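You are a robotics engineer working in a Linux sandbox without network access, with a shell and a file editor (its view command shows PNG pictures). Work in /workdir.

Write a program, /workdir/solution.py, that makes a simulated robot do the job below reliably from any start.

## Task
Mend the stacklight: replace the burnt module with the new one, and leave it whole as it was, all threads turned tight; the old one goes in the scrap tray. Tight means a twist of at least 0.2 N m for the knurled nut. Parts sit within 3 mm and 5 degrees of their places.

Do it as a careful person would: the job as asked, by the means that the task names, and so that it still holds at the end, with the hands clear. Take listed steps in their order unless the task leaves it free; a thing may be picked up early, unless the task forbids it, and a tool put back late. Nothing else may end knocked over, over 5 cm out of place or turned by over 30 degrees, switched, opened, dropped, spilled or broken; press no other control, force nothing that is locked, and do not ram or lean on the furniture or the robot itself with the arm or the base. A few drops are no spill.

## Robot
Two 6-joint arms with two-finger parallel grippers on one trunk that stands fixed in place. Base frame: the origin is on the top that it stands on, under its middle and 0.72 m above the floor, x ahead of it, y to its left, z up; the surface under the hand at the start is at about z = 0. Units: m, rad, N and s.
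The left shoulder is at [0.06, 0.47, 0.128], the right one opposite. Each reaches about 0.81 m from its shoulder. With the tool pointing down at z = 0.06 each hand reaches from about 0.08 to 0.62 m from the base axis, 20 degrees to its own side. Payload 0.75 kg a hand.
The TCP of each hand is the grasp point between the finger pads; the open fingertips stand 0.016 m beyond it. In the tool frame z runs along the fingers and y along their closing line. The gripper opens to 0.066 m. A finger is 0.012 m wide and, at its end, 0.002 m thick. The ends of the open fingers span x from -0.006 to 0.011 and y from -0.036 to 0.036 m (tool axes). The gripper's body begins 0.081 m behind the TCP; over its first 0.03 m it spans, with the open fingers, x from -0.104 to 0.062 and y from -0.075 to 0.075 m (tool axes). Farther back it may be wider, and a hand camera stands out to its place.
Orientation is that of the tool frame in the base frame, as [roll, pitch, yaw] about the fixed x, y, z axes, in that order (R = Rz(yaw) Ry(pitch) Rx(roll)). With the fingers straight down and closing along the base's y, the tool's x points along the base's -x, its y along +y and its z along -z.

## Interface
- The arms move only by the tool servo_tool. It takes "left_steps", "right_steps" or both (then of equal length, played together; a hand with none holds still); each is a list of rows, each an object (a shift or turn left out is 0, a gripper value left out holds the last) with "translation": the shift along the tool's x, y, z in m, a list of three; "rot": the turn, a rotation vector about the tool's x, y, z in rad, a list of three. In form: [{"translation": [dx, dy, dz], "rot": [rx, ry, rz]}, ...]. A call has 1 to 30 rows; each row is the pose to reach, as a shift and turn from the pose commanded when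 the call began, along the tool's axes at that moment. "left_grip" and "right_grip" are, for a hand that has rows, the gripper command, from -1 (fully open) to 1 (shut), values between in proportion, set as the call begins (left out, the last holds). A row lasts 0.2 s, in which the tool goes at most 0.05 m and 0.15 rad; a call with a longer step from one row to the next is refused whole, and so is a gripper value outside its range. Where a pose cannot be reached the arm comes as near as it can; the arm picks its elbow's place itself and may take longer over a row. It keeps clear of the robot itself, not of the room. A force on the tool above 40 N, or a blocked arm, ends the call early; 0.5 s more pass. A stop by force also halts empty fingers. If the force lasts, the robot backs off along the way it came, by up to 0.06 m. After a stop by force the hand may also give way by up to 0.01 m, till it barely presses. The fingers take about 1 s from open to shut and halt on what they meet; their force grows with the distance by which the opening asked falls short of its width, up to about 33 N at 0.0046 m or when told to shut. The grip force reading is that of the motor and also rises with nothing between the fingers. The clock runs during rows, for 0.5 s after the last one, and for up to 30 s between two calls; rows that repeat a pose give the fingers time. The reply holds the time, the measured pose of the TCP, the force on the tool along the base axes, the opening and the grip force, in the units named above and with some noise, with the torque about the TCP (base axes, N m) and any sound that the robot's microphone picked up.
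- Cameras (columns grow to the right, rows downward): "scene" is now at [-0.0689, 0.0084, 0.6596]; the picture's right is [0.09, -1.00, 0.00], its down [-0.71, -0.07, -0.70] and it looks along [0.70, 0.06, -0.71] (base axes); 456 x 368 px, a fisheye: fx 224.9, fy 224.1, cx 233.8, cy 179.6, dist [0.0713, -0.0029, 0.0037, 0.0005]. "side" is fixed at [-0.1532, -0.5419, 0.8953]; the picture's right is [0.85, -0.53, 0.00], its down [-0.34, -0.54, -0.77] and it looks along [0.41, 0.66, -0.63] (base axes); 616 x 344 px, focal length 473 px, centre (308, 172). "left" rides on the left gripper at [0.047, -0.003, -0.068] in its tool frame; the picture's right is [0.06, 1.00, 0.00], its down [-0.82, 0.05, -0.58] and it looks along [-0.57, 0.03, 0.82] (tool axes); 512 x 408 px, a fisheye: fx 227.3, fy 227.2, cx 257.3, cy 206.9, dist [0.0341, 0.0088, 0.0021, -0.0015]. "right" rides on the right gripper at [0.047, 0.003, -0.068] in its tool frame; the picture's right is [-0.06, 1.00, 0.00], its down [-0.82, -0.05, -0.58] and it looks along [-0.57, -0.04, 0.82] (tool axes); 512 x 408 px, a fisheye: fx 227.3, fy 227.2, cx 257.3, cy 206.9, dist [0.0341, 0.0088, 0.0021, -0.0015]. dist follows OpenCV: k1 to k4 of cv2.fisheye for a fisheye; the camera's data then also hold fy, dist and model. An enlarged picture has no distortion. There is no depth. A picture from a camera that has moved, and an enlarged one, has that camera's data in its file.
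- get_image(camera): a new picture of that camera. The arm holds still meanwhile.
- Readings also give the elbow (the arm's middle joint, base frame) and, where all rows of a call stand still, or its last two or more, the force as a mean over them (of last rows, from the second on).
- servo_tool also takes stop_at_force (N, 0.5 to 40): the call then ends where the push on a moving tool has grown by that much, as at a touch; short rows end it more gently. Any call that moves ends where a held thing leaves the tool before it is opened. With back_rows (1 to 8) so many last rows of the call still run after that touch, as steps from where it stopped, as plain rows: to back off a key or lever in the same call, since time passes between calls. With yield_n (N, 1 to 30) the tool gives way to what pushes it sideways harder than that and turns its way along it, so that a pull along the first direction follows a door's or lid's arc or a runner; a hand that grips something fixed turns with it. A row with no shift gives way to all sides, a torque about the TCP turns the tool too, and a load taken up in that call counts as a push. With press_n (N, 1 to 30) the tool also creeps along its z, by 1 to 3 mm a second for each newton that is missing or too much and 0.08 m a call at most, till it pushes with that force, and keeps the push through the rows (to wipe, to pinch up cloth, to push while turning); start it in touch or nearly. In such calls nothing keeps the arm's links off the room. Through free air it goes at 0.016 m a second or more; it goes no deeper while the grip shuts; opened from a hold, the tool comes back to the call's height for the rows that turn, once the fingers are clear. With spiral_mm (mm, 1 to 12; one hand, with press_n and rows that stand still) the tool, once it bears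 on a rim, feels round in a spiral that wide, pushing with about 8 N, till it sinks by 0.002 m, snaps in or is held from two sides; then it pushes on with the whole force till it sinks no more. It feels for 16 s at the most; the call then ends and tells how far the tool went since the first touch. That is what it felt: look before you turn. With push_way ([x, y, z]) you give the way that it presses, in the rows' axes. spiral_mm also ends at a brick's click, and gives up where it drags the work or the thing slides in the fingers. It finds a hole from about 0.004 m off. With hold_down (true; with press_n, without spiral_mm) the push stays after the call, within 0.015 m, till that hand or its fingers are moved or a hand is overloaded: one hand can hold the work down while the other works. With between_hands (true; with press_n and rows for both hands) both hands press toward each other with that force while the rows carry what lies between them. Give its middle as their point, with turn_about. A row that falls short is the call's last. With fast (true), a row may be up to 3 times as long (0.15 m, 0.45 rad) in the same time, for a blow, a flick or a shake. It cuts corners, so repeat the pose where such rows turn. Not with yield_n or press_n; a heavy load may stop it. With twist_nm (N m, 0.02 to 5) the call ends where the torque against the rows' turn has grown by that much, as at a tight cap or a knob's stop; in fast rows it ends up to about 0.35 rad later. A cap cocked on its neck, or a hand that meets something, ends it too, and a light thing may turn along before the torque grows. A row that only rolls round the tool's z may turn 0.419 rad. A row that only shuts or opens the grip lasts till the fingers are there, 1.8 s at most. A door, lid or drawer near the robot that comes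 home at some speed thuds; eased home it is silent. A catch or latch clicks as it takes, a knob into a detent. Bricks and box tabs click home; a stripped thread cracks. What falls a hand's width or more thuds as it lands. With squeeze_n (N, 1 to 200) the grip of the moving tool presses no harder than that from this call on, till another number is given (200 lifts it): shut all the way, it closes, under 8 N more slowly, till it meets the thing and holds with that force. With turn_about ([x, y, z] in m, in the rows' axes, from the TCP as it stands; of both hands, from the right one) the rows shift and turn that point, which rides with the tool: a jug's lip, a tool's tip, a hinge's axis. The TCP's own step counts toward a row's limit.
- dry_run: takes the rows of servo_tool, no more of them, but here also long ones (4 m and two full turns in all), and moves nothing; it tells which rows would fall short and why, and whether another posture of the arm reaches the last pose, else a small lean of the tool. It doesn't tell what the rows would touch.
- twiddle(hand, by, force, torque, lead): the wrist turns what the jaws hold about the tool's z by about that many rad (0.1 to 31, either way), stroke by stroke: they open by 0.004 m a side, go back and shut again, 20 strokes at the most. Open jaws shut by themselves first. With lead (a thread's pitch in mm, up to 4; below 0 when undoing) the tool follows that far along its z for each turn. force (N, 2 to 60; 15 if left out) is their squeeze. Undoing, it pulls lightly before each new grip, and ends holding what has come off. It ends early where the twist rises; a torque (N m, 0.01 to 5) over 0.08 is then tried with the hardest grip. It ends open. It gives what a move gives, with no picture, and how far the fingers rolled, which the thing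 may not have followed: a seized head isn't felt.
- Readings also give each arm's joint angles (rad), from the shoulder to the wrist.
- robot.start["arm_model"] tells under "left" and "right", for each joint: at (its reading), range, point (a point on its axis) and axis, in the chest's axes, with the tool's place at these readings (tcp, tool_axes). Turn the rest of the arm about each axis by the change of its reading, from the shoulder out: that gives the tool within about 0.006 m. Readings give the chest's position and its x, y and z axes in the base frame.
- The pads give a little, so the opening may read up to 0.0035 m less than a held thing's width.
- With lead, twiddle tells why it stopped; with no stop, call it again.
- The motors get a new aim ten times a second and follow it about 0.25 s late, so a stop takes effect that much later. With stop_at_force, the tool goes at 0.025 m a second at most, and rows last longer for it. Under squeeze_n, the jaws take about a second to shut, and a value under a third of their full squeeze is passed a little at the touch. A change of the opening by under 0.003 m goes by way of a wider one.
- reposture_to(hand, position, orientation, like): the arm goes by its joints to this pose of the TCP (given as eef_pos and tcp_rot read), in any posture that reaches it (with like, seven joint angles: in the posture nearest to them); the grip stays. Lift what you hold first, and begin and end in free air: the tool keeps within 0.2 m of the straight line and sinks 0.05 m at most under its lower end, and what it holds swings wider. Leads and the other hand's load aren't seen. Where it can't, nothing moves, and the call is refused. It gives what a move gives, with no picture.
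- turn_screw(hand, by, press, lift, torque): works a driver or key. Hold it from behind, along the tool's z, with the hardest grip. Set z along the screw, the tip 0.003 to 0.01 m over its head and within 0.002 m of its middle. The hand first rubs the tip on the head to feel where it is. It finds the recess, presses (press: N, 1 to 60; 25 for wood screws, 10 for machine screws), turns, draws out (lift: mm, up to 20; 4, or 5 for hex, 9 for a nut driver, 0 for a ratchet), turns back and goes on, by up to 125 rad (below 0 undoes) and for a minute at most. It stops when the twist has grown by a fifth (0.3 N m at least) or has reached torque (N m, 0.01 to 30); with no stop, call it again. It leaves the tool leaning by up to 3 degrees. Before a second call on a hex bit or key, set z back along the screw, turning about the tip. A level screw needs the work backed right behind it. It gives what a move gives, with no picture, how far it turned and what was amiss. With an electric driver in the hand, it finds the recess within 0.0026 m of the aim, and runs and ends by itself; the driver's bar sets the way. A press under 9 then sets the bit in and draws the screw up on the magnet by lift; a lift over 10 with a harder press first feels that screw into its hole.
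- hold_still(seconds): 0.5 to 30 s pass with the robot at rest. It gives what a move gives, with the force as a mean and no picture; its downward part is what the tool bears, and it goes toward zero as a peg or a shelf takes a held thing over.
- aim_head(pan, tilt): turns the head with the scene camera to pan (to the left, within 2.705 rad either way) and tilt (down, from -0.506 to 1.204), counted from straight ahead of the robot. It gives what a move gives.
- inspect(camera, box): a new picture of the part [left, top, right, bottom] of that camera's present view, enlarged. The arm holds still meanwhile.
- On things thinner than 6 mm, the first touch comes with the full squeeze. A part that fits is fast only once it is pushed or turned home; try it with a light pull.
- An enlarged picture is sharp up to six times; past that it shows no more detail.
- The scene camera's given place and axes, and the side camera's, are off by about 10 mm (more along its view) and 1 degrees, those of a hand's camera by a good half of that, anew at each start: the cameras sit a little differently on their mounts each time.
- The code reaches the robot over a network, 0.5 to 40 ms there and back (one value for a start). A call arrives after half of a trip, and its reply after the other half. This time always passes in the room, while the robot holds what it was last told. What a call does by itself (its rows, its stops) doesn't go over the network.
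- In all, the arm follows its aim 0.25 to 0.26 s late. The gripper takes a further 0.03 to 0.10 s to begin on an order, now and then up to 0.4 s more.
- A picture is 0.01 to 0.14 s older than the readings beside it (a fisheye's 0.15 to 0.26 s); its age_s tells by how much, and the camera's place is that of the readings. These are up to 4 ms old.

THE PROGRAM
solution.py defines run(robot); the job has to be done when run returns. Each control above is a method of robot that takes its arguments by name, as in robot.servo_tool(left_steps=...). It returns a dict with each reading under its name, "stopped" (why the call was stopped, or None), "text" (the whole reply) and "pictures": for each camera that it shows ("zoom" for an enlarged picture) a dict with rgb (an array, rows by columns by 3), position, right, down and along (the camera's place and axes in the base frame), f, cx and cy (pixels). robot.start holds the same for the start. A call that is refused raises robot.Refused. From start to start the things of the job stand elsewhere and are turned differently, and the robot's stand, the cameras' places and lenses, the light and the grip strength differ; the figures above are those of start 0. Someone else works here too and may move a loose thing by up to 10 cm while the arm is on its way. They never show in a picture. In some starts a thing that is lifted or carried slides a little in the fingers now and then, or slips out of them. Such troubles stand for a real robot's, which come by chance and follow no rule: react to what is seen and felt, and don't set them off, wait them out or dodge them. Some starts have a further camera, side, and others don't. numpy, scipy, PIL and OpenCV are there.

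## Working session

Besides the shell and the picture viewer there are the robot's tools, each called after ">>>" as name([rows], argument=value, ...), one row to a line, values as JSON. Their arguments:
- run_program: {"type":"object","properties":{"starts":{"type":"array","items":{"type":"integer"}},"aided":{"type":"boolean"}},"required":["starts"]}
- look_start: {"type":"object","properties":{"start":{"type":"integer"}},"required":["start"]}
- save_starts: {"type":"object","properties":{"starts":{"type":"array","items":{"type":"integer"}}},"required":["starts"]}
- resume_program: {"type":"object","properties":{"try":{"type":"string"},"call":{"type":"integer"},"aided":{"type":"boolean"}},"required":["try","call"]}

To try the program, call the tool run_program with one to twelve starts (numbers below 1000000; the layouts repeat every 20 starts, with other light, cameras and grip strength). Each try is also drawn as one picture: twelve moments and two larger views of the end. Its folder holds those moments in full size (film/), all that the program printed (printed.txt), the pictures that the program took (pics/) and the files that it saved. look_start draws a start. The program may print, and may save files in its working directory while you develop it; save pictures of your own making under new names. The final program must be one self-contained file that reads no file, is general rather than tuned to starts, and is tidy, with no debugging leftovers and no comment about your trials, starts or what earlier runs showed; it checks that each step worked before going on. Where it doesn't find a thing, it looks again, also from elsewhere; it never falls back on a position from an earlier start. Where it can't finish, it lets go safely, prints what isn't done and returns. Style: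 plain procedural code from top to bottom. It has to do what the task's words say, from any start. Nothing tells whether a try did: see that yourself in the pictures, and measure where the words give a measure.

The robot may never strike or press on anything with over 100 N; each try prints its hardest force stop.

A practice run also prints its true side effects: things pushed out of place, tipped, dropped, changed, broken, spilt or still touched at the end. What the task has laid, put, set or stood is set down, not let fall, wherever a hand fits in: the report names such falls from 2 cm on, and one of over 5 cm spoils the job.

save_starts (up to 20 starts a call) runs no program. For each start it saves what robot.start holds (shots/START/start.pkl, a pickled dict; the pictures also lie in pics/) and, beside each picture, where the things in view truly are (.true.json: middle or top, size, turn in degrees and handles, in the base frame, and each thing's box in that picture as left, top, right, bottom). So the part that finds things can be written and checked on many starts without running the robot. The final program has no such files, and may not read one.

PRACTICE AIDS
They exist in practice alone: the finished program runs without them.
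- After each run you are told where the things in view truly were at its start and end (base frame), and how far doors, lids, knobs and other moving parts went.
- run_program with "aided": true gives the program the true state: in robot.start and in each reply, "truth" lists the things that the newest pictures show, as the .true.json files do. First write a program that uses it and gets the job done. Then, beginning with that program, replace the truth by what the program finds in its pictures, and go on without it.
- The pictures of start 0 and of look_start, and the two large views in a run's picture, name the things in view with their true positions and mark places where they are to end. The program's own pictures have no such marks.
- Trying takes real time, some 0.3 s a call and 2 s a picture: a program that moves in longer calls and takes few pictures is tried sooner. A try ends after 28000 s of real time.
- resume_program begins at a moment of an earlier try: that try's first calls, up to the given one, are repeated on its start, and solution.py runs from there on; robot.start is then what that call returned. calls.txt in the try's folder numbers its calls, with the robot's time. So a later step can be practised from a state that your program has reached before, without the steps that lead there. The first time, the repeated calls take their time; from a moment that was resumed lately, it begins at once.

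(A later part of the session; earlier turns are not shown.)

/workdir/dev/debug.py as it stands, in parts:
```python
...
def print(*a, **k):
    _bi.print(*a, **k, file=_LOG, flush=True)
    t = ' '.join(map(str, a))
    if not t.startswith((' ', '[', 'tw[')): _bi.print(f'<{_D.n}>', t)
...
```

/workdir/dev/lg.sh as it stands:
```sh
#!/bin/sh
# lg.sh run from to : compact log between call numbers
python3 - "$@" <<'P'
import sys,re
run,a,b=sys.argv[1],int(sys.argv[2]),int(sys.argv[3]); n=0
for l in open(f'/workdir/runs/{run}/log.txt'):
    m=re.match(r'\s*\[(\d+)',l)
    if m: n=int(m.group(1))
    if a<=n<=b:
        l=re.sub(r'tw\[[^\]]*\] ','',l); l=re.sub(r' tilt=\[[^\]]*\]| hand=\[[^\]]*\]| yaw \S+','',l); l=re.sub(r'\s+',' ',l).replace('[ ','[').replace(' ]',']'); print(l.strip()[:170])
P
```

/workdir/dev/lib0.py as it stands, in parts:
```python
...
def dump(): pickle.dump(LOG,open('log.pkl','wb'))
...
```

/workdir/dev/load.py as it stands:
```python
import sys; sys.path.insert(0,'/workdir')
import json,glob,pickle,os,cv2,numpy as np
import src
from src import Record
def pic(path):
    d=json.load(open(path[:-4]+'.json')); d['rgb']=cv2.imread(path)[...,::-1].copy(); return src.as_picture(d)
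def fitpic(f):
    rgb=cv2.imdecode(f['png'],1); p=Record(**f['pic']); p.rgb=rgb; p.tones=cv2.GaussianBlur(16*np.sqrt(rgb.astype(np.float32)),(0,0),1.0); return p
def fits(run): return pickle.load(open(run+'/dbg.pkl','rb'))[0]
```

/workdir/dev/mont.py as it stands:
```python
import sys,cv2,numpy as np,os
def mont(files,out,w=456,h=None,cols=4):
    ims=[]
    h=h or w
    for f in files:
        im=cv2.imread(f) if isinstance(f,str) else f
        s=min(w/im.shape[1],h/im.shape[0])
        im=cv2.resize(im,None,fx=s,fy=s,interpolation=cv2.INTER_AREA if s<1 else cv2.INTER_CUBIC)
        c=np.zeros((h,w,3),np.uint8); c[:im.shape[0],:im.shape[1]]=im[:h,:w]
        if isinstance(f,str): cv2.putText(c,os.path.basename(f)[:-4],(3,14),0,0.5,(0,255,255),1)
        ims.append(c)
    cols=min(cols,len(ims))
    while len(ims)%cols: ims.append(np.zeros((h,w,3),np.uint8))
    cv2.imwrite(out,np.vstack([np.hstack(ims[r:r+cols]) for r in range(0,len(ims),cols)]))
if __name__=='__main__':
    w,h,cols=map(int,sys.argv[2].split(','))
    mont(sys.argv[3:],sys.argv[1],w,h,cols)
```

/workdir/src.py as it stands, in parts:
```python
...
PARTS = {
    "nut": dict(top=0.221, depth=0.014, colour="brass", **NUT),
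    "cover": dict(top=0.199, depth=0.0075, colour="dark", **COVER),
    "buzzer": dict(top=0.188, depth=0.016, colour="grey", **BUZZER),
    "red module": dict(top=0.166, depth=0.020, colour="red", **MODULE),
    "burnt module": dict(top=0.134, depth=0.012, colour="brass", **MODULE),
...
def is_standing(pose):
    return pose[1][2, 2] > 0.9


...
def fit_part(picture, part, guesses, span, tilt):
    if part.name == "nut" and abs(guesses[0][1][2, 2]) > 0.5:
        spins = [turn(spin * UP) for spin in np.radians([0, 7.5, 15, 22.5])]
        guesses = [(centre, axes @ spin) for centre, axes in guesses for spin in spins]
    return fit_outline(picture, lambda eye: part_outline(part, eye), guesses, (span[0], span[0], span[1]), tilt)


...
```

>>> run_program(starts=[9,10,11,12,14,17,18,19], aided=true)

```text
start 9: the program ran to its end; ended at 540 s after 377 calls; force stops 0; side effects: none; picture: runs/029_start9/film.png
truly, at the start (base frame, m): green module middle [0.316, -0.01, 0.086], turned -90.0 degrees; new module middle [0.394, 0.034, 0.016], turned 146.0 degrees; red module middle [0.316, -0.01, 0.15], turned -90.0 degrees; buzzer module middle [0.316, -0.01, 0.177], turned -90.0 degrees; stacklight cover middle [0.316, -0.01, 0.193], turned -90.0 degrees; knurled nut middle [0.316, -0.01, 0.21], turned -90.0 degrees; burnt module middle [0.316, -0.01, 0.118], turned -90.0 degrees; scrap tray top [0.258, -0.129, 0.004], turned 88.0 degrees; scrap tray middle [0.258, -0.129, 0.018], turned 88.0 degrees; socket middle [0.066, -0.07, 0.014], turned -96.0 degrees; flanged bush middle [0.291, -0.33, 0.018], turned -90.0 degrees; flanged bush middle [0.291, -0.386, 0.018], turned -90.0 degrees; stacklight leaflet middle [0.593, -0.034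, 0.133], turned -77.0 degrees
truly, at the end (base frame, m): green module middle [0.316, -0.009, 0.086], turned -93.0 degrees; new module middle [0.394, 0.034, 0.016], turned 146.0 degrees; red module middle [0.254, -0.258, 0.016], turned -115.0 degrees; buzzer module middle [0.167, -0.012, 0.011], turned 146.0 degrees; stacklight cover middle [0.13, -0.145, 0.006], turned -26.0 degrees; knurled nut middle [0.171, -0.253, 0.011], turned -15.0 degrees; burnt module middle [0.26, -0.128, 0.02], turned -95.0 degrees; scrap tray top [0.258, -0.129, 0.004], turned 88.0 degrees; flanged bush middle [0.291, -0.498, 0.018], turned -90.0 degrees; flanged bush middle [0.291, -0.442, 0.018], turned -90.0 degrees; flanged bush middle [0.291, -0.386, 0.018], turned -90.0 degrees; thumb nut middle [0.266, -0.58, 0.011], turned -90.0 degrees; flanged bush middle [0.291, -0.33, 0.018], turned -90.0 degrees; ring gear middle [0.436, -0.42, 0.012], turned -90.0 degrees
<302> Setback: the burnt module does not show properly in the hand.
<375> Stopped: the new module is nowhere to be found within reach. Not done: put the new module on; put the red module on; put the buzzer on; put the cover on; screw the nut tight.
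<377> END t 540.0 calls 377

start 10: the program ran to its end; ended at 683 s after 577 calls; force stops 0; side effects: none; picture: runs/029_start10/film.png
truly, at the start (base frame, m): green module middle [0.316, 0.14, 0.086], turned -90.0 degrees; new module middle [0.266, 0.197, 0.016], turned -20.0 degrees; red module middle [0.316, 0.14, 0.15], turned -90.0 degrees; buzzer module middle [0.316, 0.14, 0.177], turned -90.0 degrees; stacklight cover middle [0.316, 0.14, 0.193], turned -90.0 degrees; knurled nut middle [0.316, 0.14, 0.21], turned -90.0 degrees; burnt module middle [0.316, 0.14, 0.118], turned -90.0 degrees; scrap tray top [0.292, -0.009, 0.004], turned -49.0 degrees; thumb nut middle [0.266, -0.43, 0.011], turned -90.0 degrees; flanged bush middle [0.291, -0.348, 0.018], turned -90.0 degrees; flanged bush middle [0.291, -0.292, 0.018], turned -90.0 degrees; flanged bush middle [0.291, -0.236, 0.018], turned -90.0 degrees; ring gear middle [0.436, -0.27, 0.012], turned -90.0 degrees; flanged bush middle [0.291, -0.18, 0.018], turned -90.0 degrees; stacklight leaflet middle [0.594, 0.132, 0.133], turned -111.0 degrees; gear set leaflet middle [0.665, -0.49, 0.133], turned -90.0 degrees
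truly, at the end (base frame, m): green module middle [0.317, 0.14, 0.086], turned -90.0 degrees; new module middle [0.316, 0.141, 0.118], turned -30.0 degrees; red module middle [0.317, 0.14, 0.15], turned -92.0 degrees; buzzer module middle [0.316, 0.141, 0.177], turned -93.0 degrees; stacklight cover middle [0.315, 0.141, 0.193], turned -96.0 degrees; knurled nut middle [0.316, 0.14, 0.21], turned 123.0 degrees; burnt module middle [0.295, -0.009, 0.02], turned -94.0 degrees; scrap tray top [0.292, -0.009, 0.004], turned -49.0 degrees; thumb nut middle [0.266, -0.43, 0.011], turned -90.0 degrees; flanged bush middle [0.291, -0.348, 0.018], turned -90.0 degrees; flanged bush middle [0.291, -0.292, 0.018], turned -90.0 degrees; flanged bush middle [0.291, -0.236, 0.018], turned -90.0 degrees; ring gear middle [0.436, -0.27, 0.012], turned -90.0 degrees; flanged bush middle [0.291, -0.18, 0.018], turned -90.0 degrees; gear set leaflet middle [0.665, -0.49, 0.133], turned -90.0 degrees
<576> The stacklight is mended.
<577> END t 682.8 calls 577

start 11: the program ran to its end; ended at 768 s after 664 calls; force stops 0; side effects: none; picture: runs/029_start11/film.png
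truly, at the start (base frame, m): green module middle [0.266, 0.14, 0.086], turned -90.0 degrees; new module middle [0.404, 0.161, 0.016], turned 88.0 degrees; red module middle [0.266, 0.14, 0.15], turned -90.0 degrees; buzzer module middle [0.266, 0.14, 0.177], turned -90.0 degrees; stacklight cover middle [0.266, 0.14, 0.193], turned -90.0 degrees; knurled nut middle [0.266, 0.14, 0.21], turned -90.0 degrees; burnt module middle [0.266, 0.14, 0.118], turned -90.0 degrees; scrap tray top [0.341, -0.015, 0.004], turned -90.0 degrees; thumb nut middle [0.216, -0.43, 0.011], turned -90.0 degrees; flanged bush middle [0.241, -0.348, 0.018], turned -90.0 degrees; flanged bush middle [0.241, -0.292, 0.018], turned -90.0 degrees; ring gear middle [0.386, -0.27, 0.012], turned -90.0 degrees; gear set leaflet middle [0.615, -0.49, 0.133], turned -90.0 degrees; flanged bush middle [0.241, -0.236, 0.018], turned -90.0 degrees; flanged bush middle [0.241, -0.18, 0.018], turned -90.0 degrees; stacklight leaflet middle [0.586, 0.109, 0.133], turned -91.0 degrees
truly, at the end (base frame, m): green module middle [0.266, 0.14, 0.086], turned -90.0 degrees; new module middle [0.267, 0.14, 0.118], turned 10.0 degrees; red module middle [0.267, 0.14, 0.15], turned -89.0 degrees; buzzer module middle [0.267, 0.14, 0.177], turned -92.0 degrees; stacklight cover middle [0.267, 0.14, 0.193], turned -88.0 degrees; knurled nut middle [0.266, 0.14, 0.21], turned 92.0 degrees; burnt module middle [0.347, -0.024, 0.02], turned -6.0 degrees; scrap tray top [0.341, -0.015, 0.004], turned -90.0 degrees; thumb nut middle [0.216, -0.43, 0.011], turned -90.0 degrees; flanged bush middle [0.241, -0.348, 0.018], turned -90.0 degrees; flanged bush middle [0.241, -0.292, 0.018], turned -90.0 degrees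; ring gear middle [0.386, -0.27, 0.012], turned -90.0 degrees; gear set leaflet middle [0.615, -0.49, 0.133], turned -90.0 degrees; flanged bush middle [0.241, -0.236, 0.018], turned -90.0 degrees; flanged bush middle [0.241, -0.18, 0.018], turned -90.0 degrees
<208> Setback: the burnt module is no longer under the hand.
<218> Setback: the burnt module is no longer under the hand.
<228> Setback: the burnt module is no longer under the hand.
<238> Setback: the burnt module is no longer under the hand.
<248> Setback: the burnt module is no longer under the hand.
<258> Setback: the burnt module is no longer under the hand.
<662> The stacklight is mended.
<664> END t 768.1 calls 664

start 12: the program ran to its end; ended at 723 s after 618 calls; force stops 0; side effects: none; picture: runs/029_start12/film.png
truly, at the start (base frame, m): green module middle [0.266, 0.14, 0.086], turned -90.0 degrees; new module middle [0.17, 0.109, 0.016], turned -1.0 degrees; red module middle [0.266, 0.14, 0.15], turned -90.0 degrees; buzzer module middle [0.266, 0.14, 0.177], turned -90.0 degrees; stacklight cover middle [0.266, 0.14, 0.193], turned -90.0 degrees; knurled nut middle [0.266, 0.14, 0.21], turned -90.0 degrees; burnt module middle [0.266, 0.14, 0.118], turned -90.0 degrees; scrap tray top [0.341, -0.015, 0.004], turned -90.0 degrees; thumb nut middle [0.216, -0.43, 0.011], turned -90.0 degrees; flanged bush middle [0.241, -0.348, 0.018], turned -90.0 degrees; flanged bush middle [0.241, -0.292, 0.018], turned -90.0 degrees; ring gear middle [0.386, -0.27, 0.012], turned -90.0 degrees; gear set leaflet middle [0.615, -0.49, 0.133], turned -90.0 degrees; flanged bush middle [0.241, -0.236, 0.018], turned -90.0 degrees; flanged bush middle [0.241, -0.18, 0.018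], turned -90.0 degrees; stacklight leaflet middle [0.6, 0.126, 0.133], turned -94.0 degrees
truly, at the end (base frame, m): green module middle [0.266, 0.14, 0.086], turned -90.0 degrees; new module middle [0.266, 0.139, 0.118], turned -75.0 degrees; red module middle [0.265, 0.14, 0.15], turned -76.0 degrees; buzzer module middle [0.266, 0.139, 0.177], turned -90.0 degrees; stacklight cover middle [0.266, 0.14, 0.193], turned -92.0 degrees; knurled nut middle [0.266, 0.14, 0.21], turned 128.0 degrees; burnt module middle [0.34, -0.009, 0.02], turned 21.0 degrees; scrap tray top [0.341, -0.015, 0.004], turned -90.0 degrees; thumb nut middle [0.216, -0.43, 0.011], turned -90.0 degrees; flanged bush middle [0.241, -0.348, 0.018], turned -90.0 degrees; flanged bush middle [0.241, -0.292, 0.018], turned -90.0 degrees; ring gear middle [0.386, -0.27, 0.012], turned -90.0 degrees; gear set leaflet middle [0.615, -0.49, 0.133], turned -90.0 degrees; flanged bush middle [0.241, -0.236, 0.018], turned -90.0 degrees; flanged bush middle [0.241, -0.18, 0.018], turned -90.0 degrees
<136> Setback: the buzzer is no longer under the hand.
<616> The stacklight is mended.
<618> END t 723.3 calls 618

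start 14: the program ran to its end; ended at 20 s after 17 calls; force stops 0; side effects: none; picture: runs/029_start14/film.png
truly, at the start (base frame, m): green module middle [0.266, 0.14, 0.086], turned -90.0 degrees; new module middle [0.206, 0.08, 0.016], turned 126.0 degrees; red module middle [0.266, 0.14, 0.15], turned -90.0 degrees; buzzer module middle [0.266, 0.14, 0.177], turned -90.0 degrees; stacklight cover middle [0.266, 0.14, 0.193], turned -90.0 degrees; knurled nut middle [0.266, 0.14, 0.21], turned -90.0 degrees; burnt module middle [0.266, 0.14, 0.118], turned -90.0 degrees; scrap tray top [0.341, -0.015, 0.004], turned -90.0 degrees; thumb nut middle [0.216, -0.43, 0.011], turned -90.0 degrees; flanged bush middle [0.241, -0.348, 0.018], turned -90.0 degrees; flanged bush middle [0.241, -0.292, 0.018], turned -90.0 degrees; stacklight leaflet middle [0.544, 0.246, 0.133], turned -98.0 degrees; ring gear middle [0.386, -0.27, 0.012], turned -90.0 degrees; gear set leaflet middle [0.615, -0.49, 0.133], turned -90.0 degrees; flanged bush middle [0.241, -0.236, 0.018], turned -90.0 degrees; flanged bush middle [0.241, -0.18, 0.018], turned -90.0 degrees
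truly, at the end (base frame, m): green module middle [0.266, 0.14, 0.086], turned -90.0 degrees; new module middle [0.206, 0.08, 0.016], turned 126.0 degrees; red module middle [0.266, 0.14, 0.15], turned -90.0 degrees; buzzer module middle [0.266, 0.14, 0.177], turned -90.0 degrees; stacklight cover middle [0.266, 0.14, 0.193], turned -90.0 degrees; knurled nut middle [0.266, 0.14, 0.21], turned -90.0 degrees; burnt module middle [0.266, 0.14, 0.118], turned -90.0 degrees; scrap tray top [0.341, -0.015, 0.004], turned -90.0 degrees; scrap tray middle [0.341, -0.015, 0.018], turned -90.0 degrees; thumb nut middle [0.216, -0.43, 0.011], turned -90.0 degrees; flanged bush middle [0.241, -0.348, 0.018], turned -90.0 degrees; socket middle [0.016, 0.08, 0.014], turned -96.0 degrees; stacklight leaflet middle [0.544, 0.246, 0.133], turned -98.0 degrees; flanged bush middle [0.241, -0.292, 0.018], turned -90.0 degrees; ring gear middle [0.386, -0.27, 0.012], turned -90.0 degrees; gear set leaflet middle [0.615, -0.49, 0.133], turned -90.0 degrees
<17> Stopped: the hand's camera does not show the stacklight's foot. Nothing of the job is done.
<17> END t 19.5 calls 17

start 17: the program ran to its end; ended at 710 s after 598 calls; force stops 0; side effects: none; picture: runs/029_start17/film.png
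truly, at the start (base frame, m): green module middle [0.266, 0.14, 0.086], turned -90.0 degrees; new module middle [0.164, 0.092, 0.016], turned -70.0 degrees; red module middle [0.266, 0.14, 0.15], turned -90.0 degrees; buzzer module middle [0.266, 0.14, 0.177], turned -90.0 degrees; stacklight cover middle [0.266, 0.14, 0.193], turned -90.0 degrees; knurled nut middle [0.266, 0.14, 0.21], turned -90.0 degrees; burnt module middle [0.266, 0.14, 0.118], turned -90.0 degrees; scrap tray top [0.341, -0.015, 0.004], turned -90.0 degrees; thumb nut middle [0.216, -0.43, 0.011], turned -90.0 degrees; flanged bush middle [0.241, -0.348, 0.018], turned -90.0 degrees; flanged bush middle [0.241, -0.292, 0.018], turned -90.0 degrees; ring gear middle [0.386, -0.27, 0.012], turned -90.0 degrees; flanged bush middle [0.241, -0.236, 0.018], turned -90.0 degrees; gear set leaflet middle [0.615, -0.49, 0.133], turned -90.0 degrees; stacklight leaflet middle [0.554, 0.146, 0.133], turned -103.0 degrees; flanged bush middle [0.241, -0.18, 0.018], turned -90.0 degrees
truly, at the end (base frame, m): green module middle [0.267, 0.14, 0.086], turned -90.0 degrees; new module middle [0.267, 0.14, 0.118], turned 19.0 degrees; red module middle [0.266, 0.141, 0.15], turned -90.0 degrees; buzzer module middle [0.267, 0.141, 0.177], turned -90.0 degrees; stacklight cover middle [0.266, 0.141, 0.193], turned -77.0 degrees; knurled nut middle [0.266, 0.14, 0.21], turned 132.0 degrees; burnt module middle [0.342, -0.021, 0.02], turned -11.0 degrees; scrap tray top [0.341, -0.015, 0.004], turned -90.0 degrees; thumb nut middle [0.216, -0.43, 0.011], turned -90.0 degrees; flanged bush middle [0.241, -0.348, 0.018], turned -90.0 degrees; flanged bush middle [0.241, -0.292, 0.018], turned -90.0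 degrees; ring gear middle [0.386, -0.27, 0.012], turned -90.0 degrees; gear set leaflet middle [0.615, -0.49, 0.133], turned -90.0 degrees; flanged bush middle [0.241, -0.236, 0.018], turned -90.0 degrees; flanged bush middle [0.241, -0.18, 0.018], turned -90.0 degrees
<596> The stacklight is mended.
<598> END t 710.1 calls 598

start 18: the program ran to its end; ended at 719 s after 608 calls; force stops 0; side effects: none; picture: runs/029_start18/film.png
truly, at the start (base frame, m): green module middle [0.266, 0.14, 0.086], turned -90.0 degrees; new module middle [0.131, 0.017, 0.016], turned -179.0 degrees; red module middle [0.266, 0.14, 0.15], turned -90.0 degrees; buzzer module middle [0.266, 0.14, 0.177], turned -90.0 degrees; stacklight cover middle [0.266, 0.14, 0.193], turned -90.0 degrees; knurled nut middle [0.266, 0.14, 0.21], turned -90.0 degrees; burnt module middle [0.266, 0.14, 0.118], turned -90.0 degrees; scrap tray top [0.341, -0.015, 0.004], turned -90.0 degrees; thumb nut middle [0.216, -0.43, 0.011], turned -90.0 degrees; flanged bush middle [0.241, -0.348, 0.018], turned -90.0 degrees; flanged bush middle [0.241, -0.292, 0.018], turned -90.0 degrees; ring gear middle [0.386, -0.27, 0.012], turned -90.0 degrees; stacklight leaflet middle [0.562, 0.245, 0.133], turned -89.0 degrees; gear set leaflet middle [0.615, -0.49, 0.133], turned -90.0 degrees; flanged bush middle [0.241, -0.236, 0.018], turned -90.0 degrees; flanged bush middle [0.241, -0.18, 0.018], turned -90.0 degrees
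truly, at the end (base frame, m): green module middle [0.266, 0.14, 0.086], turned -90.0 degrees; new module middle [0.265, 0.139, 0.118], turned 128.0 degrees; red module middle [0.265, 0.14, 0.15], turned -90.0 degrees; buzzer module middle [0.265, 0.14, 0.177], turned -90.0 degrees; stacklight cover middle [0.265, 0.141, 0.193], turned -82.0 degrees; knurled nut middle [0.266, 0.14, 0.21], turned 107.0 degrees; burnt module middle [0.342, -0.019, 0.02], turned 37.0 degrees; scrap tray top [0.341, -0.015, 0.004], turned -90.0 degrees; thumb nut middle [0.216, -0.43, 0.011], turned -90.0 degrees; flanged bush middle [0.241, -0.348, 0.018], turned -90.0 degrees; flanged bush middle [0.241, -0.292, 0.018], turned -90.0 degrees; ring gear middle [0.386, -0.27, 0.012], turned -90.0 degrees; gear set leaflet middle [0.615, -0.49, 0.133], turned -90.0 degrees; flanged bush middle [0.241, -0.236, 0.018], turned -90.0 degrees; stacklight leaflet middle [0.562, 0.245, 0.133], turned -89.0 degrees; flanged bush middle [0.241, -0.18, 0.018], turned -90.0 degrees
<606> The stacklight is mended.
<608> END t 719.3 calls 608

start 19: the program ran to its end; ended at 556 s after 498 calls; force stops 0; side effects: none; picture: runs/029_start19/film.png
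truly, at the start (base frame, m): green module middle [0.266, 0.19, 0.086], turned -90.0 degrees; new module middle [0.181, -0.028, 0.016], turned -177.0 degrees; red module middle [0.266, 0.19, 0.15], turned -90.0 degrees; buzzer module middle [0.266, 0.19, 0.177], turned -90.0 degrees; stacklight cover middle [0.266, 0.19, 0.193], turned -90.0 degrees; knurled nut middle [0.266, 0.19, 0.21], turned -90.0 degrees; burnt module middle [0.266, 0.19, 0.118], turned -90.0 degrees; scrap tray top [0.341, 0.035, 0.004], turned -90.0 degrees; thumb nut middle [0.216, -0.38, 0.011], turned -90.0 degrees; flanged bush middle [0.241, -0.298, 0.018], turned -90.0 degrees; flanged bush middle [0.241, -0.242, 0.018], turned -90.0 degrees; gear set leaflet middle [0.615, -0.44, 0.133], turned -90.0 degrees; ring gear middle [0.386, -0.22, 0.012], turned -90.0 degrees; flanged bush middle [0.241, -0.186, 0.018], turned -90.0 degrees; stacklight leaflet middle [0.558, 0.304, 0.133], turned -78.0 degrees
truly, at the end (base frame, m): green module middle [0.266, 0.19, 0.086], turned -90.0 degrees; new module middle [0.181, -0.028, 0.016], turned -177.0 degrees; red module middle [0.145, 0.074, 0.016], turned -81.0 degrees; buzzer module middle [0.322, 0.341, 0.011], turned -59.0 degrees; stacklight cover middle [0.116, 0.192, 0.006], turned 156.0 degrees; knurled nut middle [0.24, 0.382, 0.011], turned 172.0 degrees; burnt module middle [0.266, 0.19, 0.118], turned -90.0 degrees; scrap tray top [0.341, 0.035, 0.004], turned -90.0 degrees; thumb nut middle [0.216, -0.38, 0.011], turned -90.0 degrees; flanged bush middle [0.241, -0.298, 0.018], turned -90.0 degrees; stacklight leaflet middle [0.558, 0.304, 0.133], turned -78.0 degrees; flanged bush middle [0.241, -0.242, 0.018], turned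 -90.0 degrees; gear set leaflet middle [0.615, -0.44, 0.133], turned -90.0 degrees; ring gear middle [0.386, -0.22, 0.012], turned -90.0 degrees; flanged bush middle [0.241, -0.186, 0.018], turned -90.0 degrees
<206> Setback: the burnt module is no longer under the hand.
<216> Setback: the burnt module is no longer under the hand.
<226> Setback: the burnt module is no longer under the hand.
<236> Setback: the burnt module is no longer under the hand.
<246> Setback: the burnt module is no longer under the hand.
<256> Setback: the burnt module is no longer under the hand.
<266> Setback: the burnt module is no longer under the hand.
<276> Setback: the burnt module is no longer under the hand.
<286> Setback: the burnt module is no longer under the hand.
<296> Setback: the burnt module is no longer under the hand.
<306> Setback: the burnt module is no longer under the hand.
<316> Setback: the burnt module is no longer under the hand.
<326> Setback: the burnt module is no longer under the hand.
<336> Setback: the burnt module is no longer under the hand.
<346> Setback: the burnt module is no longer under the hand.
<356> Setback: the burnt module is no longer under the hand.
<366> Setback: the burnt module is no longer under the hand.
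<376> Setback: the burnt module is no longer under the hand.
<386> Setback: the burnt module is no longer under the hand.
<396> Setback: the burnt module is no longer under the hand.
<406> Setback: the burnt module is no longer under the hand.
<416> Setback: the burnt module is no longer under the hand.
<426> Setback: the burnt module is no longer under the hand.
<436> Setback: the burnt module is no longer under the hand.
<446> Setback: the burnt module is no longer under the hand.
<456> Setback: the burnt module is no longer under the hand.
<466> Setback: the burnt module is no longer under the hand.
<476> Setback: the burnt module is no longer under the hand.
<486> Setback: the burnt module is no longer under the hand.
<496> Setback: the burnt module is no longer under the hand.
<496> Stopped: the burnt module is no longer under the hand. Not done: put the burnt module in the scrap tray; put the new module on; put the red module on; put the buzzer on; put the cover on; screw the nut tight.
<498> END t 556.3 calls 498
```

```bash
cd /workdir; dev/lg.sh 029_start19 195 218; echo; dev/lg.sh 029_start11 197 270 | grep look; echo; dev/lg.sh 029_start12 128 148; echo; dev/lg.sh 029_start14 0 20; echo; dev/lg.sh 029_start9 290 380; cat dev/fits.py
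```

```text
[200] t=247.4 take_off burnt module
[203] look burnt module q=0.88 d=[-1. 0. -2.7] true [0.266, 0.19, 0.118] tilt 0 err [-15. -1.4 2.]
[206] look burnt module q=0.34 REJECT d=[5.3 4.3 3.9] true [0.266, 0.19, 0.118] tilt 0 err [-9.7 2.9 5.8]
Setback: the burnt module is no longer under the hand.
[206] t=255.1 regain_footing burnt module
[210] look burnt module q=0.89 d=[-0.8 -0.3 -2.6] true [0.266, 0.19, 0.118] tilt 0 err [-14.8 -1.7 2.1]
[210] t=259.9 take_off burnt module
[213] look burnt module q=0.88 d=[-0.9 -0.3 -2.7] true [0.266, 0.19, 0.118] tilt 0 err [-14.9 -1.7 2.]
[216] look burnt module q=0.28 REJECT d=[4.9 6. 6.2] true [0.266, 0.19, 0.118] tilt 0 err [-10.1 4.2 8.1]
Setback: the burnt module is no longer under the hand.
[216] t=265.8 regain_footing burnt module

[205] look burnt module q=0.84 d=[2. -0.1 -3.9] true [0.266, 0.14, 0.118] tilt 0 err [15.7 -2.4 -1.5]
[208] look burnt module q=0.35 REJECT d=[-6.3 -2.3 -4.6] true [0.266, 0.14, 0.118] tilt 0 err [9.4 -5.3 -6.]
[212] look burnt module q=0.83 d=[1.6 -0.4 -4.1] true [0.266, 0.14, 0.118] tilt 0 err [15.2 -3. -1.7]
[215] look burnt module q=0.68 d=[0.9 0.1 -1.] true [0.266, 0.14, 0.118] tilt 0 err [14.5 -2.5 1.4]
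[218] look burnt module q=0.40 REJECT d=[-5.4 -2.2 -6.3] true [0.266, 0.14, 0.118] tilt 0 err [9.1 -4.6 -4.9]
[222] look burnt module q=0.88 d=[1.7 -0.2 -3.5] true [0.266, 0.14, 0.118] tilt 0 err [15.2 -2.6 -1.1]
[225] look burnt module q=0.89 d=[1.8 -0.2 -3.4] true [0.266, 0.14, 0.118] tilt 0 err [15.2 -2.6 -1.1]
[228] look burnt module q=0.42 REJECT d=[-5.7 -2.4 -5.4] true [0.266, 0.14, 0.118] tilt 0 err [10. -5.5 -6.5]
[232] look burnt module q=0.77 d=[1.3 0.1 -3.1] true [0.266, 0.14, 0.118] tilt 0 err [14.9 -2.3 -0.7]
[235] look burnt module q=0.76 d=[1.3 0.1 -3.] true [0.266, 0.14, 0.118] tilt 0 err [14.9 -2.3 -0.6]
[238] look burnt module q=0.42 REJECT d=[-5.3 -2.9 -5.4] true [0.266, 0.14, 0.118] tilt 0 err [10.1 -5.2 -5.9]
[242] look burnt module q=0.83 d=[1.1 0.1 -2.9] true [0.266, 0.14, 0.118] tilt 0 err [14.7 -2.4 -0.5]
[245] look burnt module q=0.69 d=[0.9 0.2 -1.1] true [0.266, 0.14, 0.118] tilt 0 err [14.6 -2.3 1.3]
[248] look burnt module q=0.40 REJECT d=[-5.1 -2. -6.3] true [0.266, 0.14, 0.118] tilt 0 err [9.4 -4.3 -5.]
[252] look burnt module q=0.86 d=[1.8 -0.2 -4.6] true [0.266, 0.14, 0.118] tilt 0 err [15.4 -2.8 -2.2]
[255] look burnt module q=0.86 d=[1.8 -0.2 -4.4] true [0.266, 0.14, 0.118] tilt 0 err [15.5 -2.8 -2.]
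[258] look burnt module q=0.39 REJECT d=[-5.6 -2.4 -4.1] true [0.266, 0.14, 0.118] tilt 0 err [9.8 -5.6 -6.]
[262] look burnt module q=0.87 d=[1.9 -0.2 -3.8] true [0.266, 0.14, 0.118] tilt 0 err [15.4 -2.5 -1.4]
[265] look burnt module q=0.85 d=[2. -0.1 -4.5] true [0.266, 0.14, 0.118] tilt 0 err [15.6 -2.7 -2.]
[268] look burnt module q=0.71 d=[-8. -1.8 -0.4] true [0.266, 0.14, 0.118] tilt 0 err [8.1 -4.6 -2.4]

[130] t=165.2 take_off buzzer
[133] look buzzer q=0.93 d=[-0.9 0.7 -1.4] true [0.266, 0.14, 0.177] tilt 0 err [-5.2 -2.9 1.1]
[136] look buzzer q=0.42 REJECT d=[0.3 1.7 1.7] true [0.266, 0.14, 0.177] tilt 0 err [-4.9 -1.2 2.9]
Setback: the buzzer is no longer under the hand.
[136] t=172.0 regain_footing buzzer
[140] look buzzer q=0.89 d=[-0.8 0.3 -1.9] true [0.266, 0.14, 0.177] tilt 0 err [-5. -3.4 0.6]
[140] t=175.9 take_off buzzer
[143] look buzzer q=0.94 d=[-0.9 0.4 -1.6] true [0.266, 0.14, 0.177] tilt 0 err [-5.1 -3.1 0.9]
[146] look buzzer q=0.78 d=[0.8 1.1 0.4] true [0.266, 0.14, 0.177] tilt 0 err [-4.2 -2. 1.2]
[147-154] lower f0=3.5 lead=0.0 off=[0.6 -0.5 -0.4] F=[0.1, 0.1, 3.1]

[0] t=0.0 find_stacklight
[6] t=3.4 choose_worker
-> left [-60. 0.]
camera left [-6.9 -2.1 12.1] 0.98
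[11] look nut q=0.70 d=[-33.5 3.6 -13.7] true [0.266, 0.14, 0.21] tilt 0 err [-42.4 -4.4 -13.7]
Stopped: the hand's camera does not show the stacklight's foot. Nothing of the job is done.
END t 19.5 calls 17

[292] look burnt module q=0.73 d=[3.9 -2.2 0.8] true [0.316, -0.01, 0.118] tilt 0 err [-1.4 -0.6 2.8]
[293-297] lower f0=2.9 lead=0.0 off=[0. -1.2 -0.9] F=[3.8, 6.5, 3.1]
[300] look burnt module q=0.37 REJECT d=[-1.6 -3.9 5.1] true [0.316, -0.01, 0.118] tilt 0 err [-2.4 -4.6 7.9]
[302] look burnt module q=0.43 REJECT d=[1. 0.7 -0.6] true [0.316, -0.01, 0.118] tilt 0 err [0.9 2.2 2.3]
Setback: the burnt module does not show properly in the hand.
[302] t=415.1 regain_footing burnt module
[307] look burnt module q=0.81 d=[-0.2 1.8 -6.2] true [0.316, -0.01, 0.118] tilt 0 err [-4.5 2.7 0.5]
[307] t=423.7 take_off burnt module
[310] look burnt module q=0.90 d=[-0.4 1.3 -4.8] true [0.316, -0.01, 0.118] tilt 0 err [-5. 1.7 1.9]
[313] look burnt module q=0.67 d=[3.5 -2.6 1.2] true [0.316, -0.01, 0.118] tilt 0 err [-1.5 -0.9 3.2]
[314-319] lower f0=1.6 lead=0.0 off=[0.3 -0.3 -0.9] F=[5.4, 8.3, 2.3]
[322] look burnt module q=0.51 d=[-0.6 -1.2 1.5] true [0.316, -0.009, 0.118] tilt 0 err [-1.4 -3.2 4.8]
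[325] look burnt module q=0.86 d=[1.6 2.5 -2.6] true [0.317, -0.009, 0.258] tilt 1 err [-0.1 -1.4 2.6]
[325] t=441.1 scrap right burnt module
[330] look burnt module q=0.85 d=[0.2 -0.2 -0.5] true [0.259, -0.13, 0.083] tilt 0 err [-0.8 0.2 2.]
[332-340] lower f0=3.1 lead=2.7 off=[1.9 1.3 22.5] F=[0.7, 0.0, 8.3]
[345] t=460.3 pick_up new module
camera left [1.1 -0.8 -2.2] 0.85
attitudes [0.58, 0.33] axis [0.02 0.01 1.]
[349] look new module q=0.58 REJECT d=[4.4 2.5 11.5] true [0.394, 0.034, 0.016] tilt 0 err [5.1 4.3 11.5]
camera left [1.1 -0.8 -2.2] 0.58
attitudes [0.58, 0.34] axis [0.02 0. 1.]
[355] look new module q=0.58 REJECT d=[4.6 2.3 11.6] true [0.394, 0.034, 0.016] tilt 0 err [5.2 4.3 11.6]
camera left [1.1 -0.8 -2.2] 0.58
[368] look new module q=0.98 REJECT d=[-0.4 -0.9 3.8] true [0.394, 0.034, 0.016] tilt 0 err [0.2 0.9 3.8]
[372] look new module q=0.22 REJECT d=[-5. -3. -9.2] true [0.394, 0.034, 0.016] tilt 0 err [-87.4 -46.3 99.5]
[375] look new module q=0.25 REJECT d=[-2.3 -4.7 -10.1] true [0.394, 0.034, 0.016] tilt 0 err [-84.3 -48. 98.6]
Stopped: the new module is nowhere to be found within reach. Not done: put the new module on; put the red module on; put the buzzer on; put the cover on; screw the nut ti
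END t 540.0 calls 377
import pickle,sys,cv2,numpy as np
from mont import mont
fits,moves=pickle.load(open(sys.argv[1]+'/dbg.pkl','rb'))
w,c=map(int,sys.argv[2].split(',')); sel=sys.argv[3:]; ims=[]
for f in fits:
    if sel and not any(s==str(f['n']) or (not s.isdigit() and s in f['tag']) for s in sel): continue
    im=cv2.imdecode(f['png'],1)[:,:,::-1].copy()
    for u in f['uv']:
        if np.all(abs(u)<5000): cv2.circle(im,tuple(np.round(u*16).astype(int)),18,(255,0,255),-1,cv2.LINE_AA,4)
    cv2.putText(im,f"{f['n']} {f['tag']} {f['q']:.2f}",(4,22),0,0.8,(0,255,255),2); ims.append(im)
mont(ims,'dev/m.png',w,w,c)
```

```bash
cd /workdir && python3 dev/fits.py runs/029_start19 400,3 203 206 216 && cp dev/m.png dev/a.png && python3 dev/fits.py runs/029_start11 400,3 205 208 268 && cp dev/m.png dev/b.png && python3 dev/fits.py runs/029_start9 400,3 300 349 368 && python3 -c "
import cv2,numpy as np
cv2.imwrite('dev/m.png',np.vstack([cv2.imread('dev/'+n+'.png') for n in 'abm']))"
```

```text
(no output)
```

View /workdir/dev/m.png

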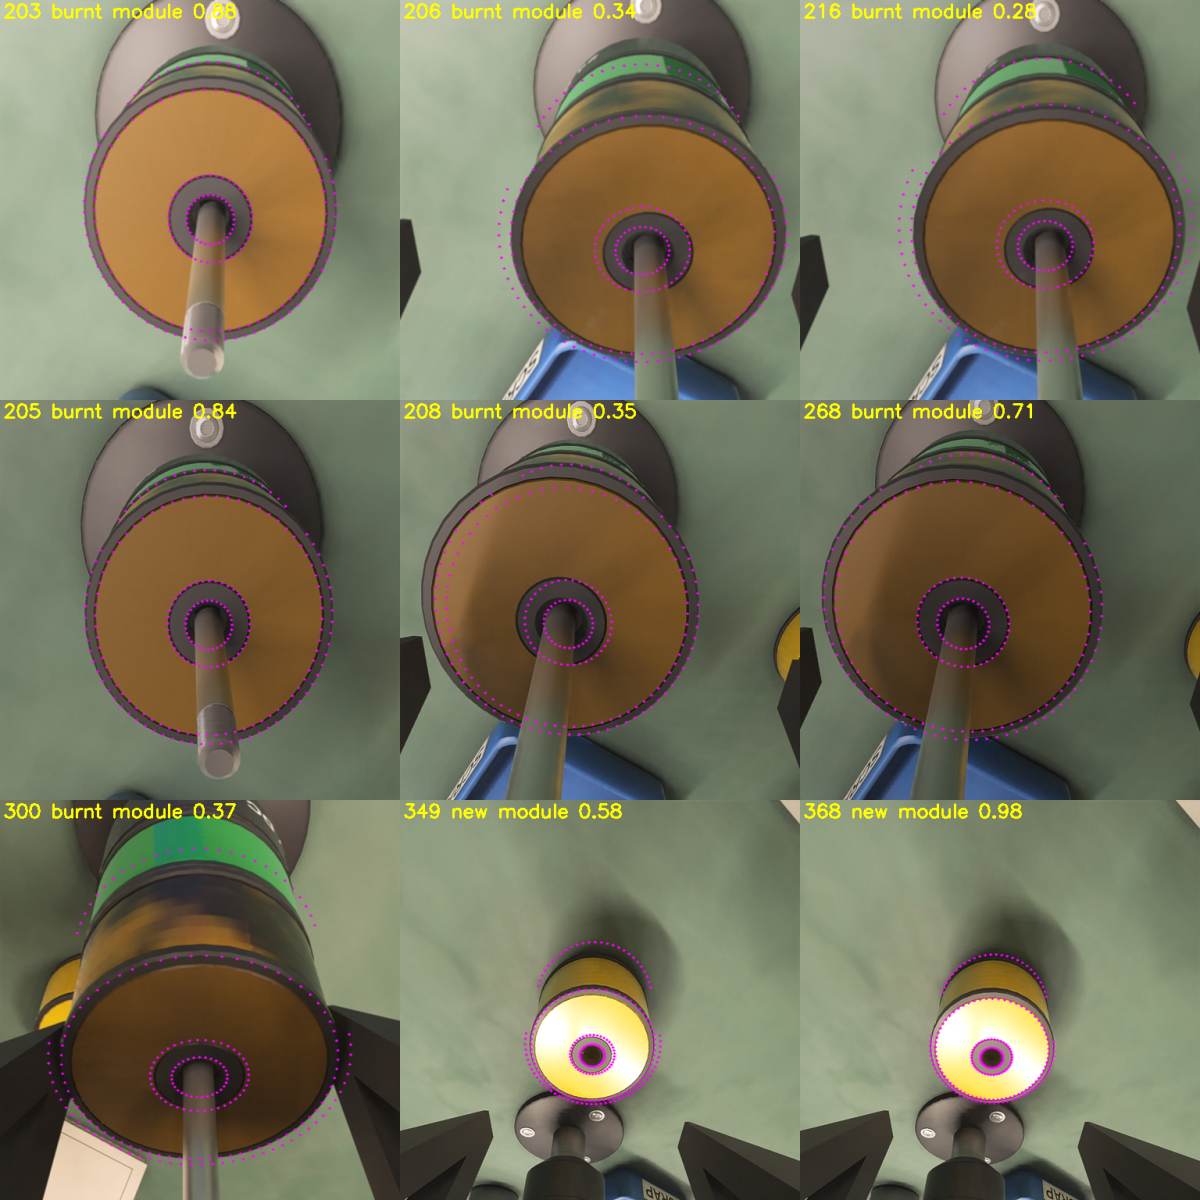

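```bash
cd /workdir && python3 dev/fits.py runs/029_start14 450,3 && cp dev/m.png dev/a.png && python3 dev/fits.py runs/029_start12 450,3 136 146 11 && python3 -c "
import cv2,numpy as np
a,b=cv2.imread('dev/a.png'),cv2.imread('dev/m.png'); a=cv2.copyMakeBorder(a,0,0,0,b.shape[1]-a.shape[1],0)
cv2.imwrite('dev/m.png',np.vstack([a,b]))"; grep -h -m1 "look nut" runs/02[1-9]_start*/log.txt | cut -c1-60
```

```text
   [11] look nut q=0.69 d=[-12.3 -21.5   0.9] tilt=[-0.6  1.
   [11] look nut q=0.93 d=[-18.1  -3.4   0.3] tilt=[0.9 1.4]
   [11] look nut q=0.79 d=[-9.8 15.7  2.5] tilt=[0.3 0.3] ha
   [11] look nut q=0.99 d=[ 5.1 14.4  1.4] tilt=[-1.3 -0.8] 
   [11] look nut q=0.77 d=[10.7 -8.7  1.5] tilt=[-1.  -1.3] 
   [11] look nut q=0.89 d=[21.4 -8.8 -4.4] tilt=[ 2.3 -0.8] 
   [11] look nut q=0.97 d=[13.3 -9.2  0.4] tilt=[ 1.2 -2.6] 
   [11] look nut q=1.00 d=[ 2.2  1.9 -1.4] tilt=[-1.   0.7] 
   [11] look nut q=0.99 d=[-15.4 -22.2  -0.5] tilt=[-0.1  3.
   [11] look nut q=0.97 d=[-18.   -3.4   0.4] tilt=[1.1 1.1]
   [11] look nut q=0.98 d=[ 8.  14.7  1.1] tilt=[-2.5 -0.9] 
   [11] look nut q=0.90 d=[12.2  4.8  0.6] tilt=[-1.8 -1.5] 
   [11] look nut q=0.92 d=[10.8 -8.5  1.9] tilt=[-3.3 -4.6] 
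   [11] look nut q=0.89 d=[21.2 -9.  -4.5] tilt=[ 0.4 -0.2] 
   [11] look nut q=0.96 d=[ 4.8 -2.4  0.3] tilt=[-1.1 -1.2] 
   [11] look nut q=0.98 d=[11.6 -1.7  1.5] tilt=[-0.2 -2.7] 
   [11] look nut q=0.96 d=[-7.6 -2.4  0.7] tilt=[1.3 1.5] ha
   [11] look nut q=0.94 d=[20.9 -8.7 -3.8] tilt=[-0.1 -1.3] 
   [11] look nut q=1.00 d=[12.9 17.3  1.9] tilt=[-3.3 -3.8] 
   [11] look nut q=0.91 d=[  9.3 -35.3  -5.3] tilt=[-4.9 -2.
   [11] look nut q=0.98 d=[-10.    8.7   0.4] tilt=[1.2 1. ]
   [11] look nut q=0.70 d=[-33.5   3.6 -13.7] tilt=[-0.3  0.
   [11] look nut q=0.99 d=[-6.6 -5.5 -1.5] tilt=[-0.5  0.1] 
   [11] look nut q=0.92 d=[-14.4   3.8  -1. ] tilt=[0.9 0. ]
   [11] look nut q=0.93 d=[-8.3 -3.   0.6] tilt=[3.2 0.8] ha
   [11] look nut q=0.87 d=[21.5 -8.4 -3.8] tilt=[ 3.4 -0.8] 
```

View /workdir/dev/m.png

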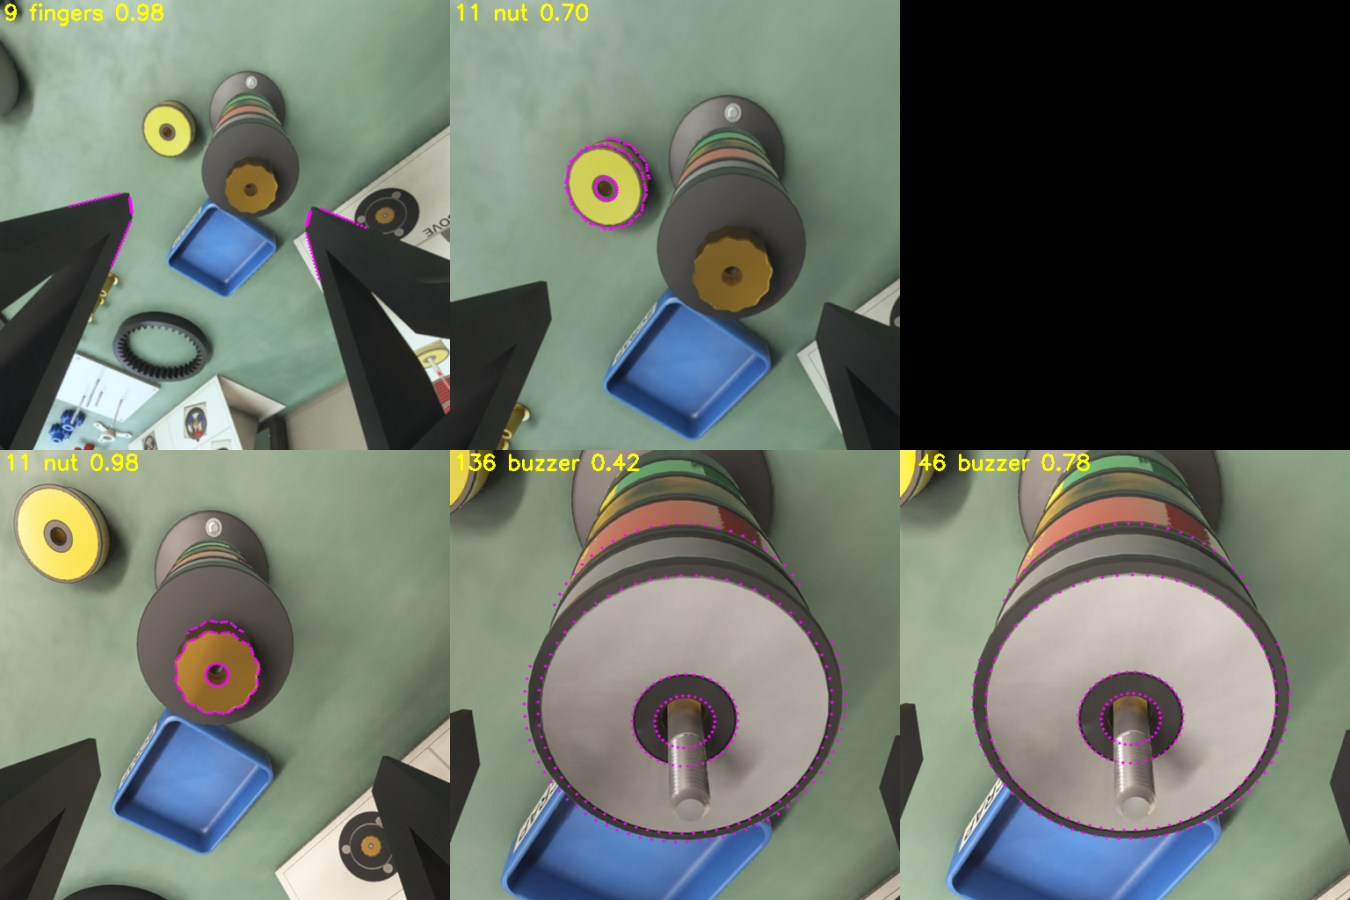

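```bash
cd /workdir && cat > dev/bench.py <<'P'
from load import *
from src import *
import src, time
from multiprocessing import Pool
np.set_printoptions(precision=1,suppress=True,linewidth=200)
P={n:Record(name=n,**v) for n,v in PARTS.items()}
def collect():
    F=[]; rng=np.random.default_rng(0)
    for run in sorted(glob.glob('runs/023_start*')+glob.glob('runs/028_start*')+glob.glob('runs/029_start*')+glob.glob('runs/03[0-9]_start*')):
        seen=0
        for f in fits(run):
            t=f.get('truth')
            if f['tag'] not in P or not t or 'centre' not in t or not is_standing(f['guess']) or t['tilt']>25: continue
            f['run']=run[5:]; f['there']=np.linalg.norm(f['guess'][0][:2]-t['centre'][:2])<0.045 and abs(f['guess'][0][2]-t['centre'][2])<0.04
            if '029_start19' in run and f['n']>240: continue
            if f['q']<0.72 or rng.random()<0.08: F.append(f)
    return F
F=collect()
def one(i):
    f=F[i]; p=fitpic(f); t0=time.process_time()
    (c,A),q=fit_part(p,P[f['tag']],[f['guess']],f['span'],f['tilt'])
    return c,A,q,time.process_time()-t0
if __name__=='__main__':
    with Pool(2) as pool: R=pool.map(one,range(len(F)))
    pickle.dump(R,open('dev/bench_%s.pkl'%sys.argv[1],'wb'))
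    th=[(f,r) for f,r in zip(F,R) if f['there']]
    q0=np.array([f['q'] for f,r in th]); q=np.array([r[2] for f,r in th])
    print('n',len(th),'time',np.mean([r[3] for r in R]).round(2),np.max([r[3] for r in R]).round(2))
    for nm,x in (('old',q0),('new',q)): print(nm,[(x<v).sum() for v in (0.5,0.6,0.7,0.8)])
    d=np.array([np.linalg.norm(f['c']-r[0]) for f,r in th if f['q']>0.8])*1e3; print('shift of good ones mm',np.percentile(d,[50,90,100]).round(2))
    print('absent',sorted(round(r[2],2) for f,r in zip(F,R) if not f['there']))
    for f,r in sorted(th,key=lambda x:x[1][2])[:int(sys.argv[2]) if len(sys.argv)>2 else 12]:
        print(f['run'],f['n'],f['tag'],'held' if f['held'] else '',f"{f['q']:.2f}->{r[2]:.2f}",(r[0]-f['guess'][0])*1e3,'px/mm %.1f'%(f['pic']['focal'][0]/np.linalg.norm(f['pic']['position']-r[0])/1e3))
P
time python3 dev/bench.py base 30
```

```text
n 158 time 0.65 2.15
old [np.int64(16), np.int64(23), np.int64(77), np.int64(108)]
new [np.int64(17), np.int64(20), np.int64(53), np.int64(81)]
shift of good ones mm [0.  0.1 0.7]
absent [0.22, 0.25, 0.26]
029_start19 236 burnt module  0.24->0.24 [4.8 5.9 6.4] px/mm 6.8
029_start19 216 burnt module  0.28->0.28 [4.9 6.  6.2] px/mm 6.8
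029_start19 206 burnt module  0.34->0.34 [5.3 4.3 3.9] px/mm 6.7
029_start11 208 burnt module  0.35->0.35 [-6.3 -2.3 -4.6] px/mm 5.9
029_start9 300 burnt module held 0.37->0.37 [-1.6 -3.9  5.1] px/mm 7.0
029_start19 226 burnt module  0.37->0.37 [4.7 4.  3.9] px/mm 6.6
029_start9 302 burnt module held 0.43->0.38 [-1.6 -3.8  5.1] px/mm 5.5
029_start11 258 burnt module  0.39->0.39 [-5.6 -2.4 -4.1] px/mm 6.1
029_start11 218 burnt module  0.40->0.40 [-5.4 -2.2 -6.3] px/mm 6.0
029_start11 248 burnt module  0.40->0.40 [-5.1 -2.  -6.3] px/mm 5.8
029_start10 184 red module held 0.40->0.40 [-1.9  3.2 -5.5] px/mm 6.4
023_start9 319 burnt module  0.49->0.41 [3.8 0.4 2.4] px/mm 6.1
029_start11 228 burnt module  0.42->0.42 [-5.7 -2.4 -5.4] px/mm 5.9
029_start11 238 burnt module  0.42->0.42 [-5.3 -2.9 -5.4] px/mm 6.0
023_start9 235 cover held 0.42->0.42 [-0.5  1.2  0. ] px/mm 6.6
029_start12 136 buzzer  0.42->0.42 [0.3 1.7 1.7] px/mm 6.6
023_start1 208 burnt module  0.57->0.49 [-0.7  5.6 -2.3] px/mm 6.2
029_start9 322 burnt module held 0.51->0.51 [-0.6 -1.2  1.5] px/mm 6.5
029_start9 355 new module  0.58->0.58 [ 4.6  2.3 11.6] px/mm 2.9
029_start9 349 new module  0.58->0.58 [ 4.4  2.5 11.5] px/mm 2.9
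029_start9 268 red module held 0.60->0.60 [0.3 0.5 0.8] px/mm 6.5
023_start1 218 burnt module held 0.65->0.61 [-1.2  1.6  2.1] px/mm 6.9
023_start4 153 buzzer held 0.63->0.61 [ 0.1 -0.1  0.1] px/mm 6.7
029_start17 45 nut  0.62->0.62 [ 0.9 -0.7  2.4] px/mm 10.7
029_start17 554 nut  0.62->0.62 [ 0.1 -0.8 -0.2] px/mm 10.6
029_start17 147 buzzer held 0.62->0.62 [0.  1.6 1.9] px/mm 6.8
023_start2 545 nut  0.65->0.63 [-0.  -1.3  0.7] px/mm 11.0
029_start9 226 buzzer  0.63->0.63 [ 1.7 -1.5  1.3] px/mm 6.1
029_start17 89 nut held 0.64->0.64 [0.4 1.5 1. ] px/mm 10.8
028_start16 93 nut held 0.64->0.64 [ 0.2 -0.2 -0.2] px/mm 10.8
real	0m55.697s
user	1m40.535s
sys	0m7.759s
```

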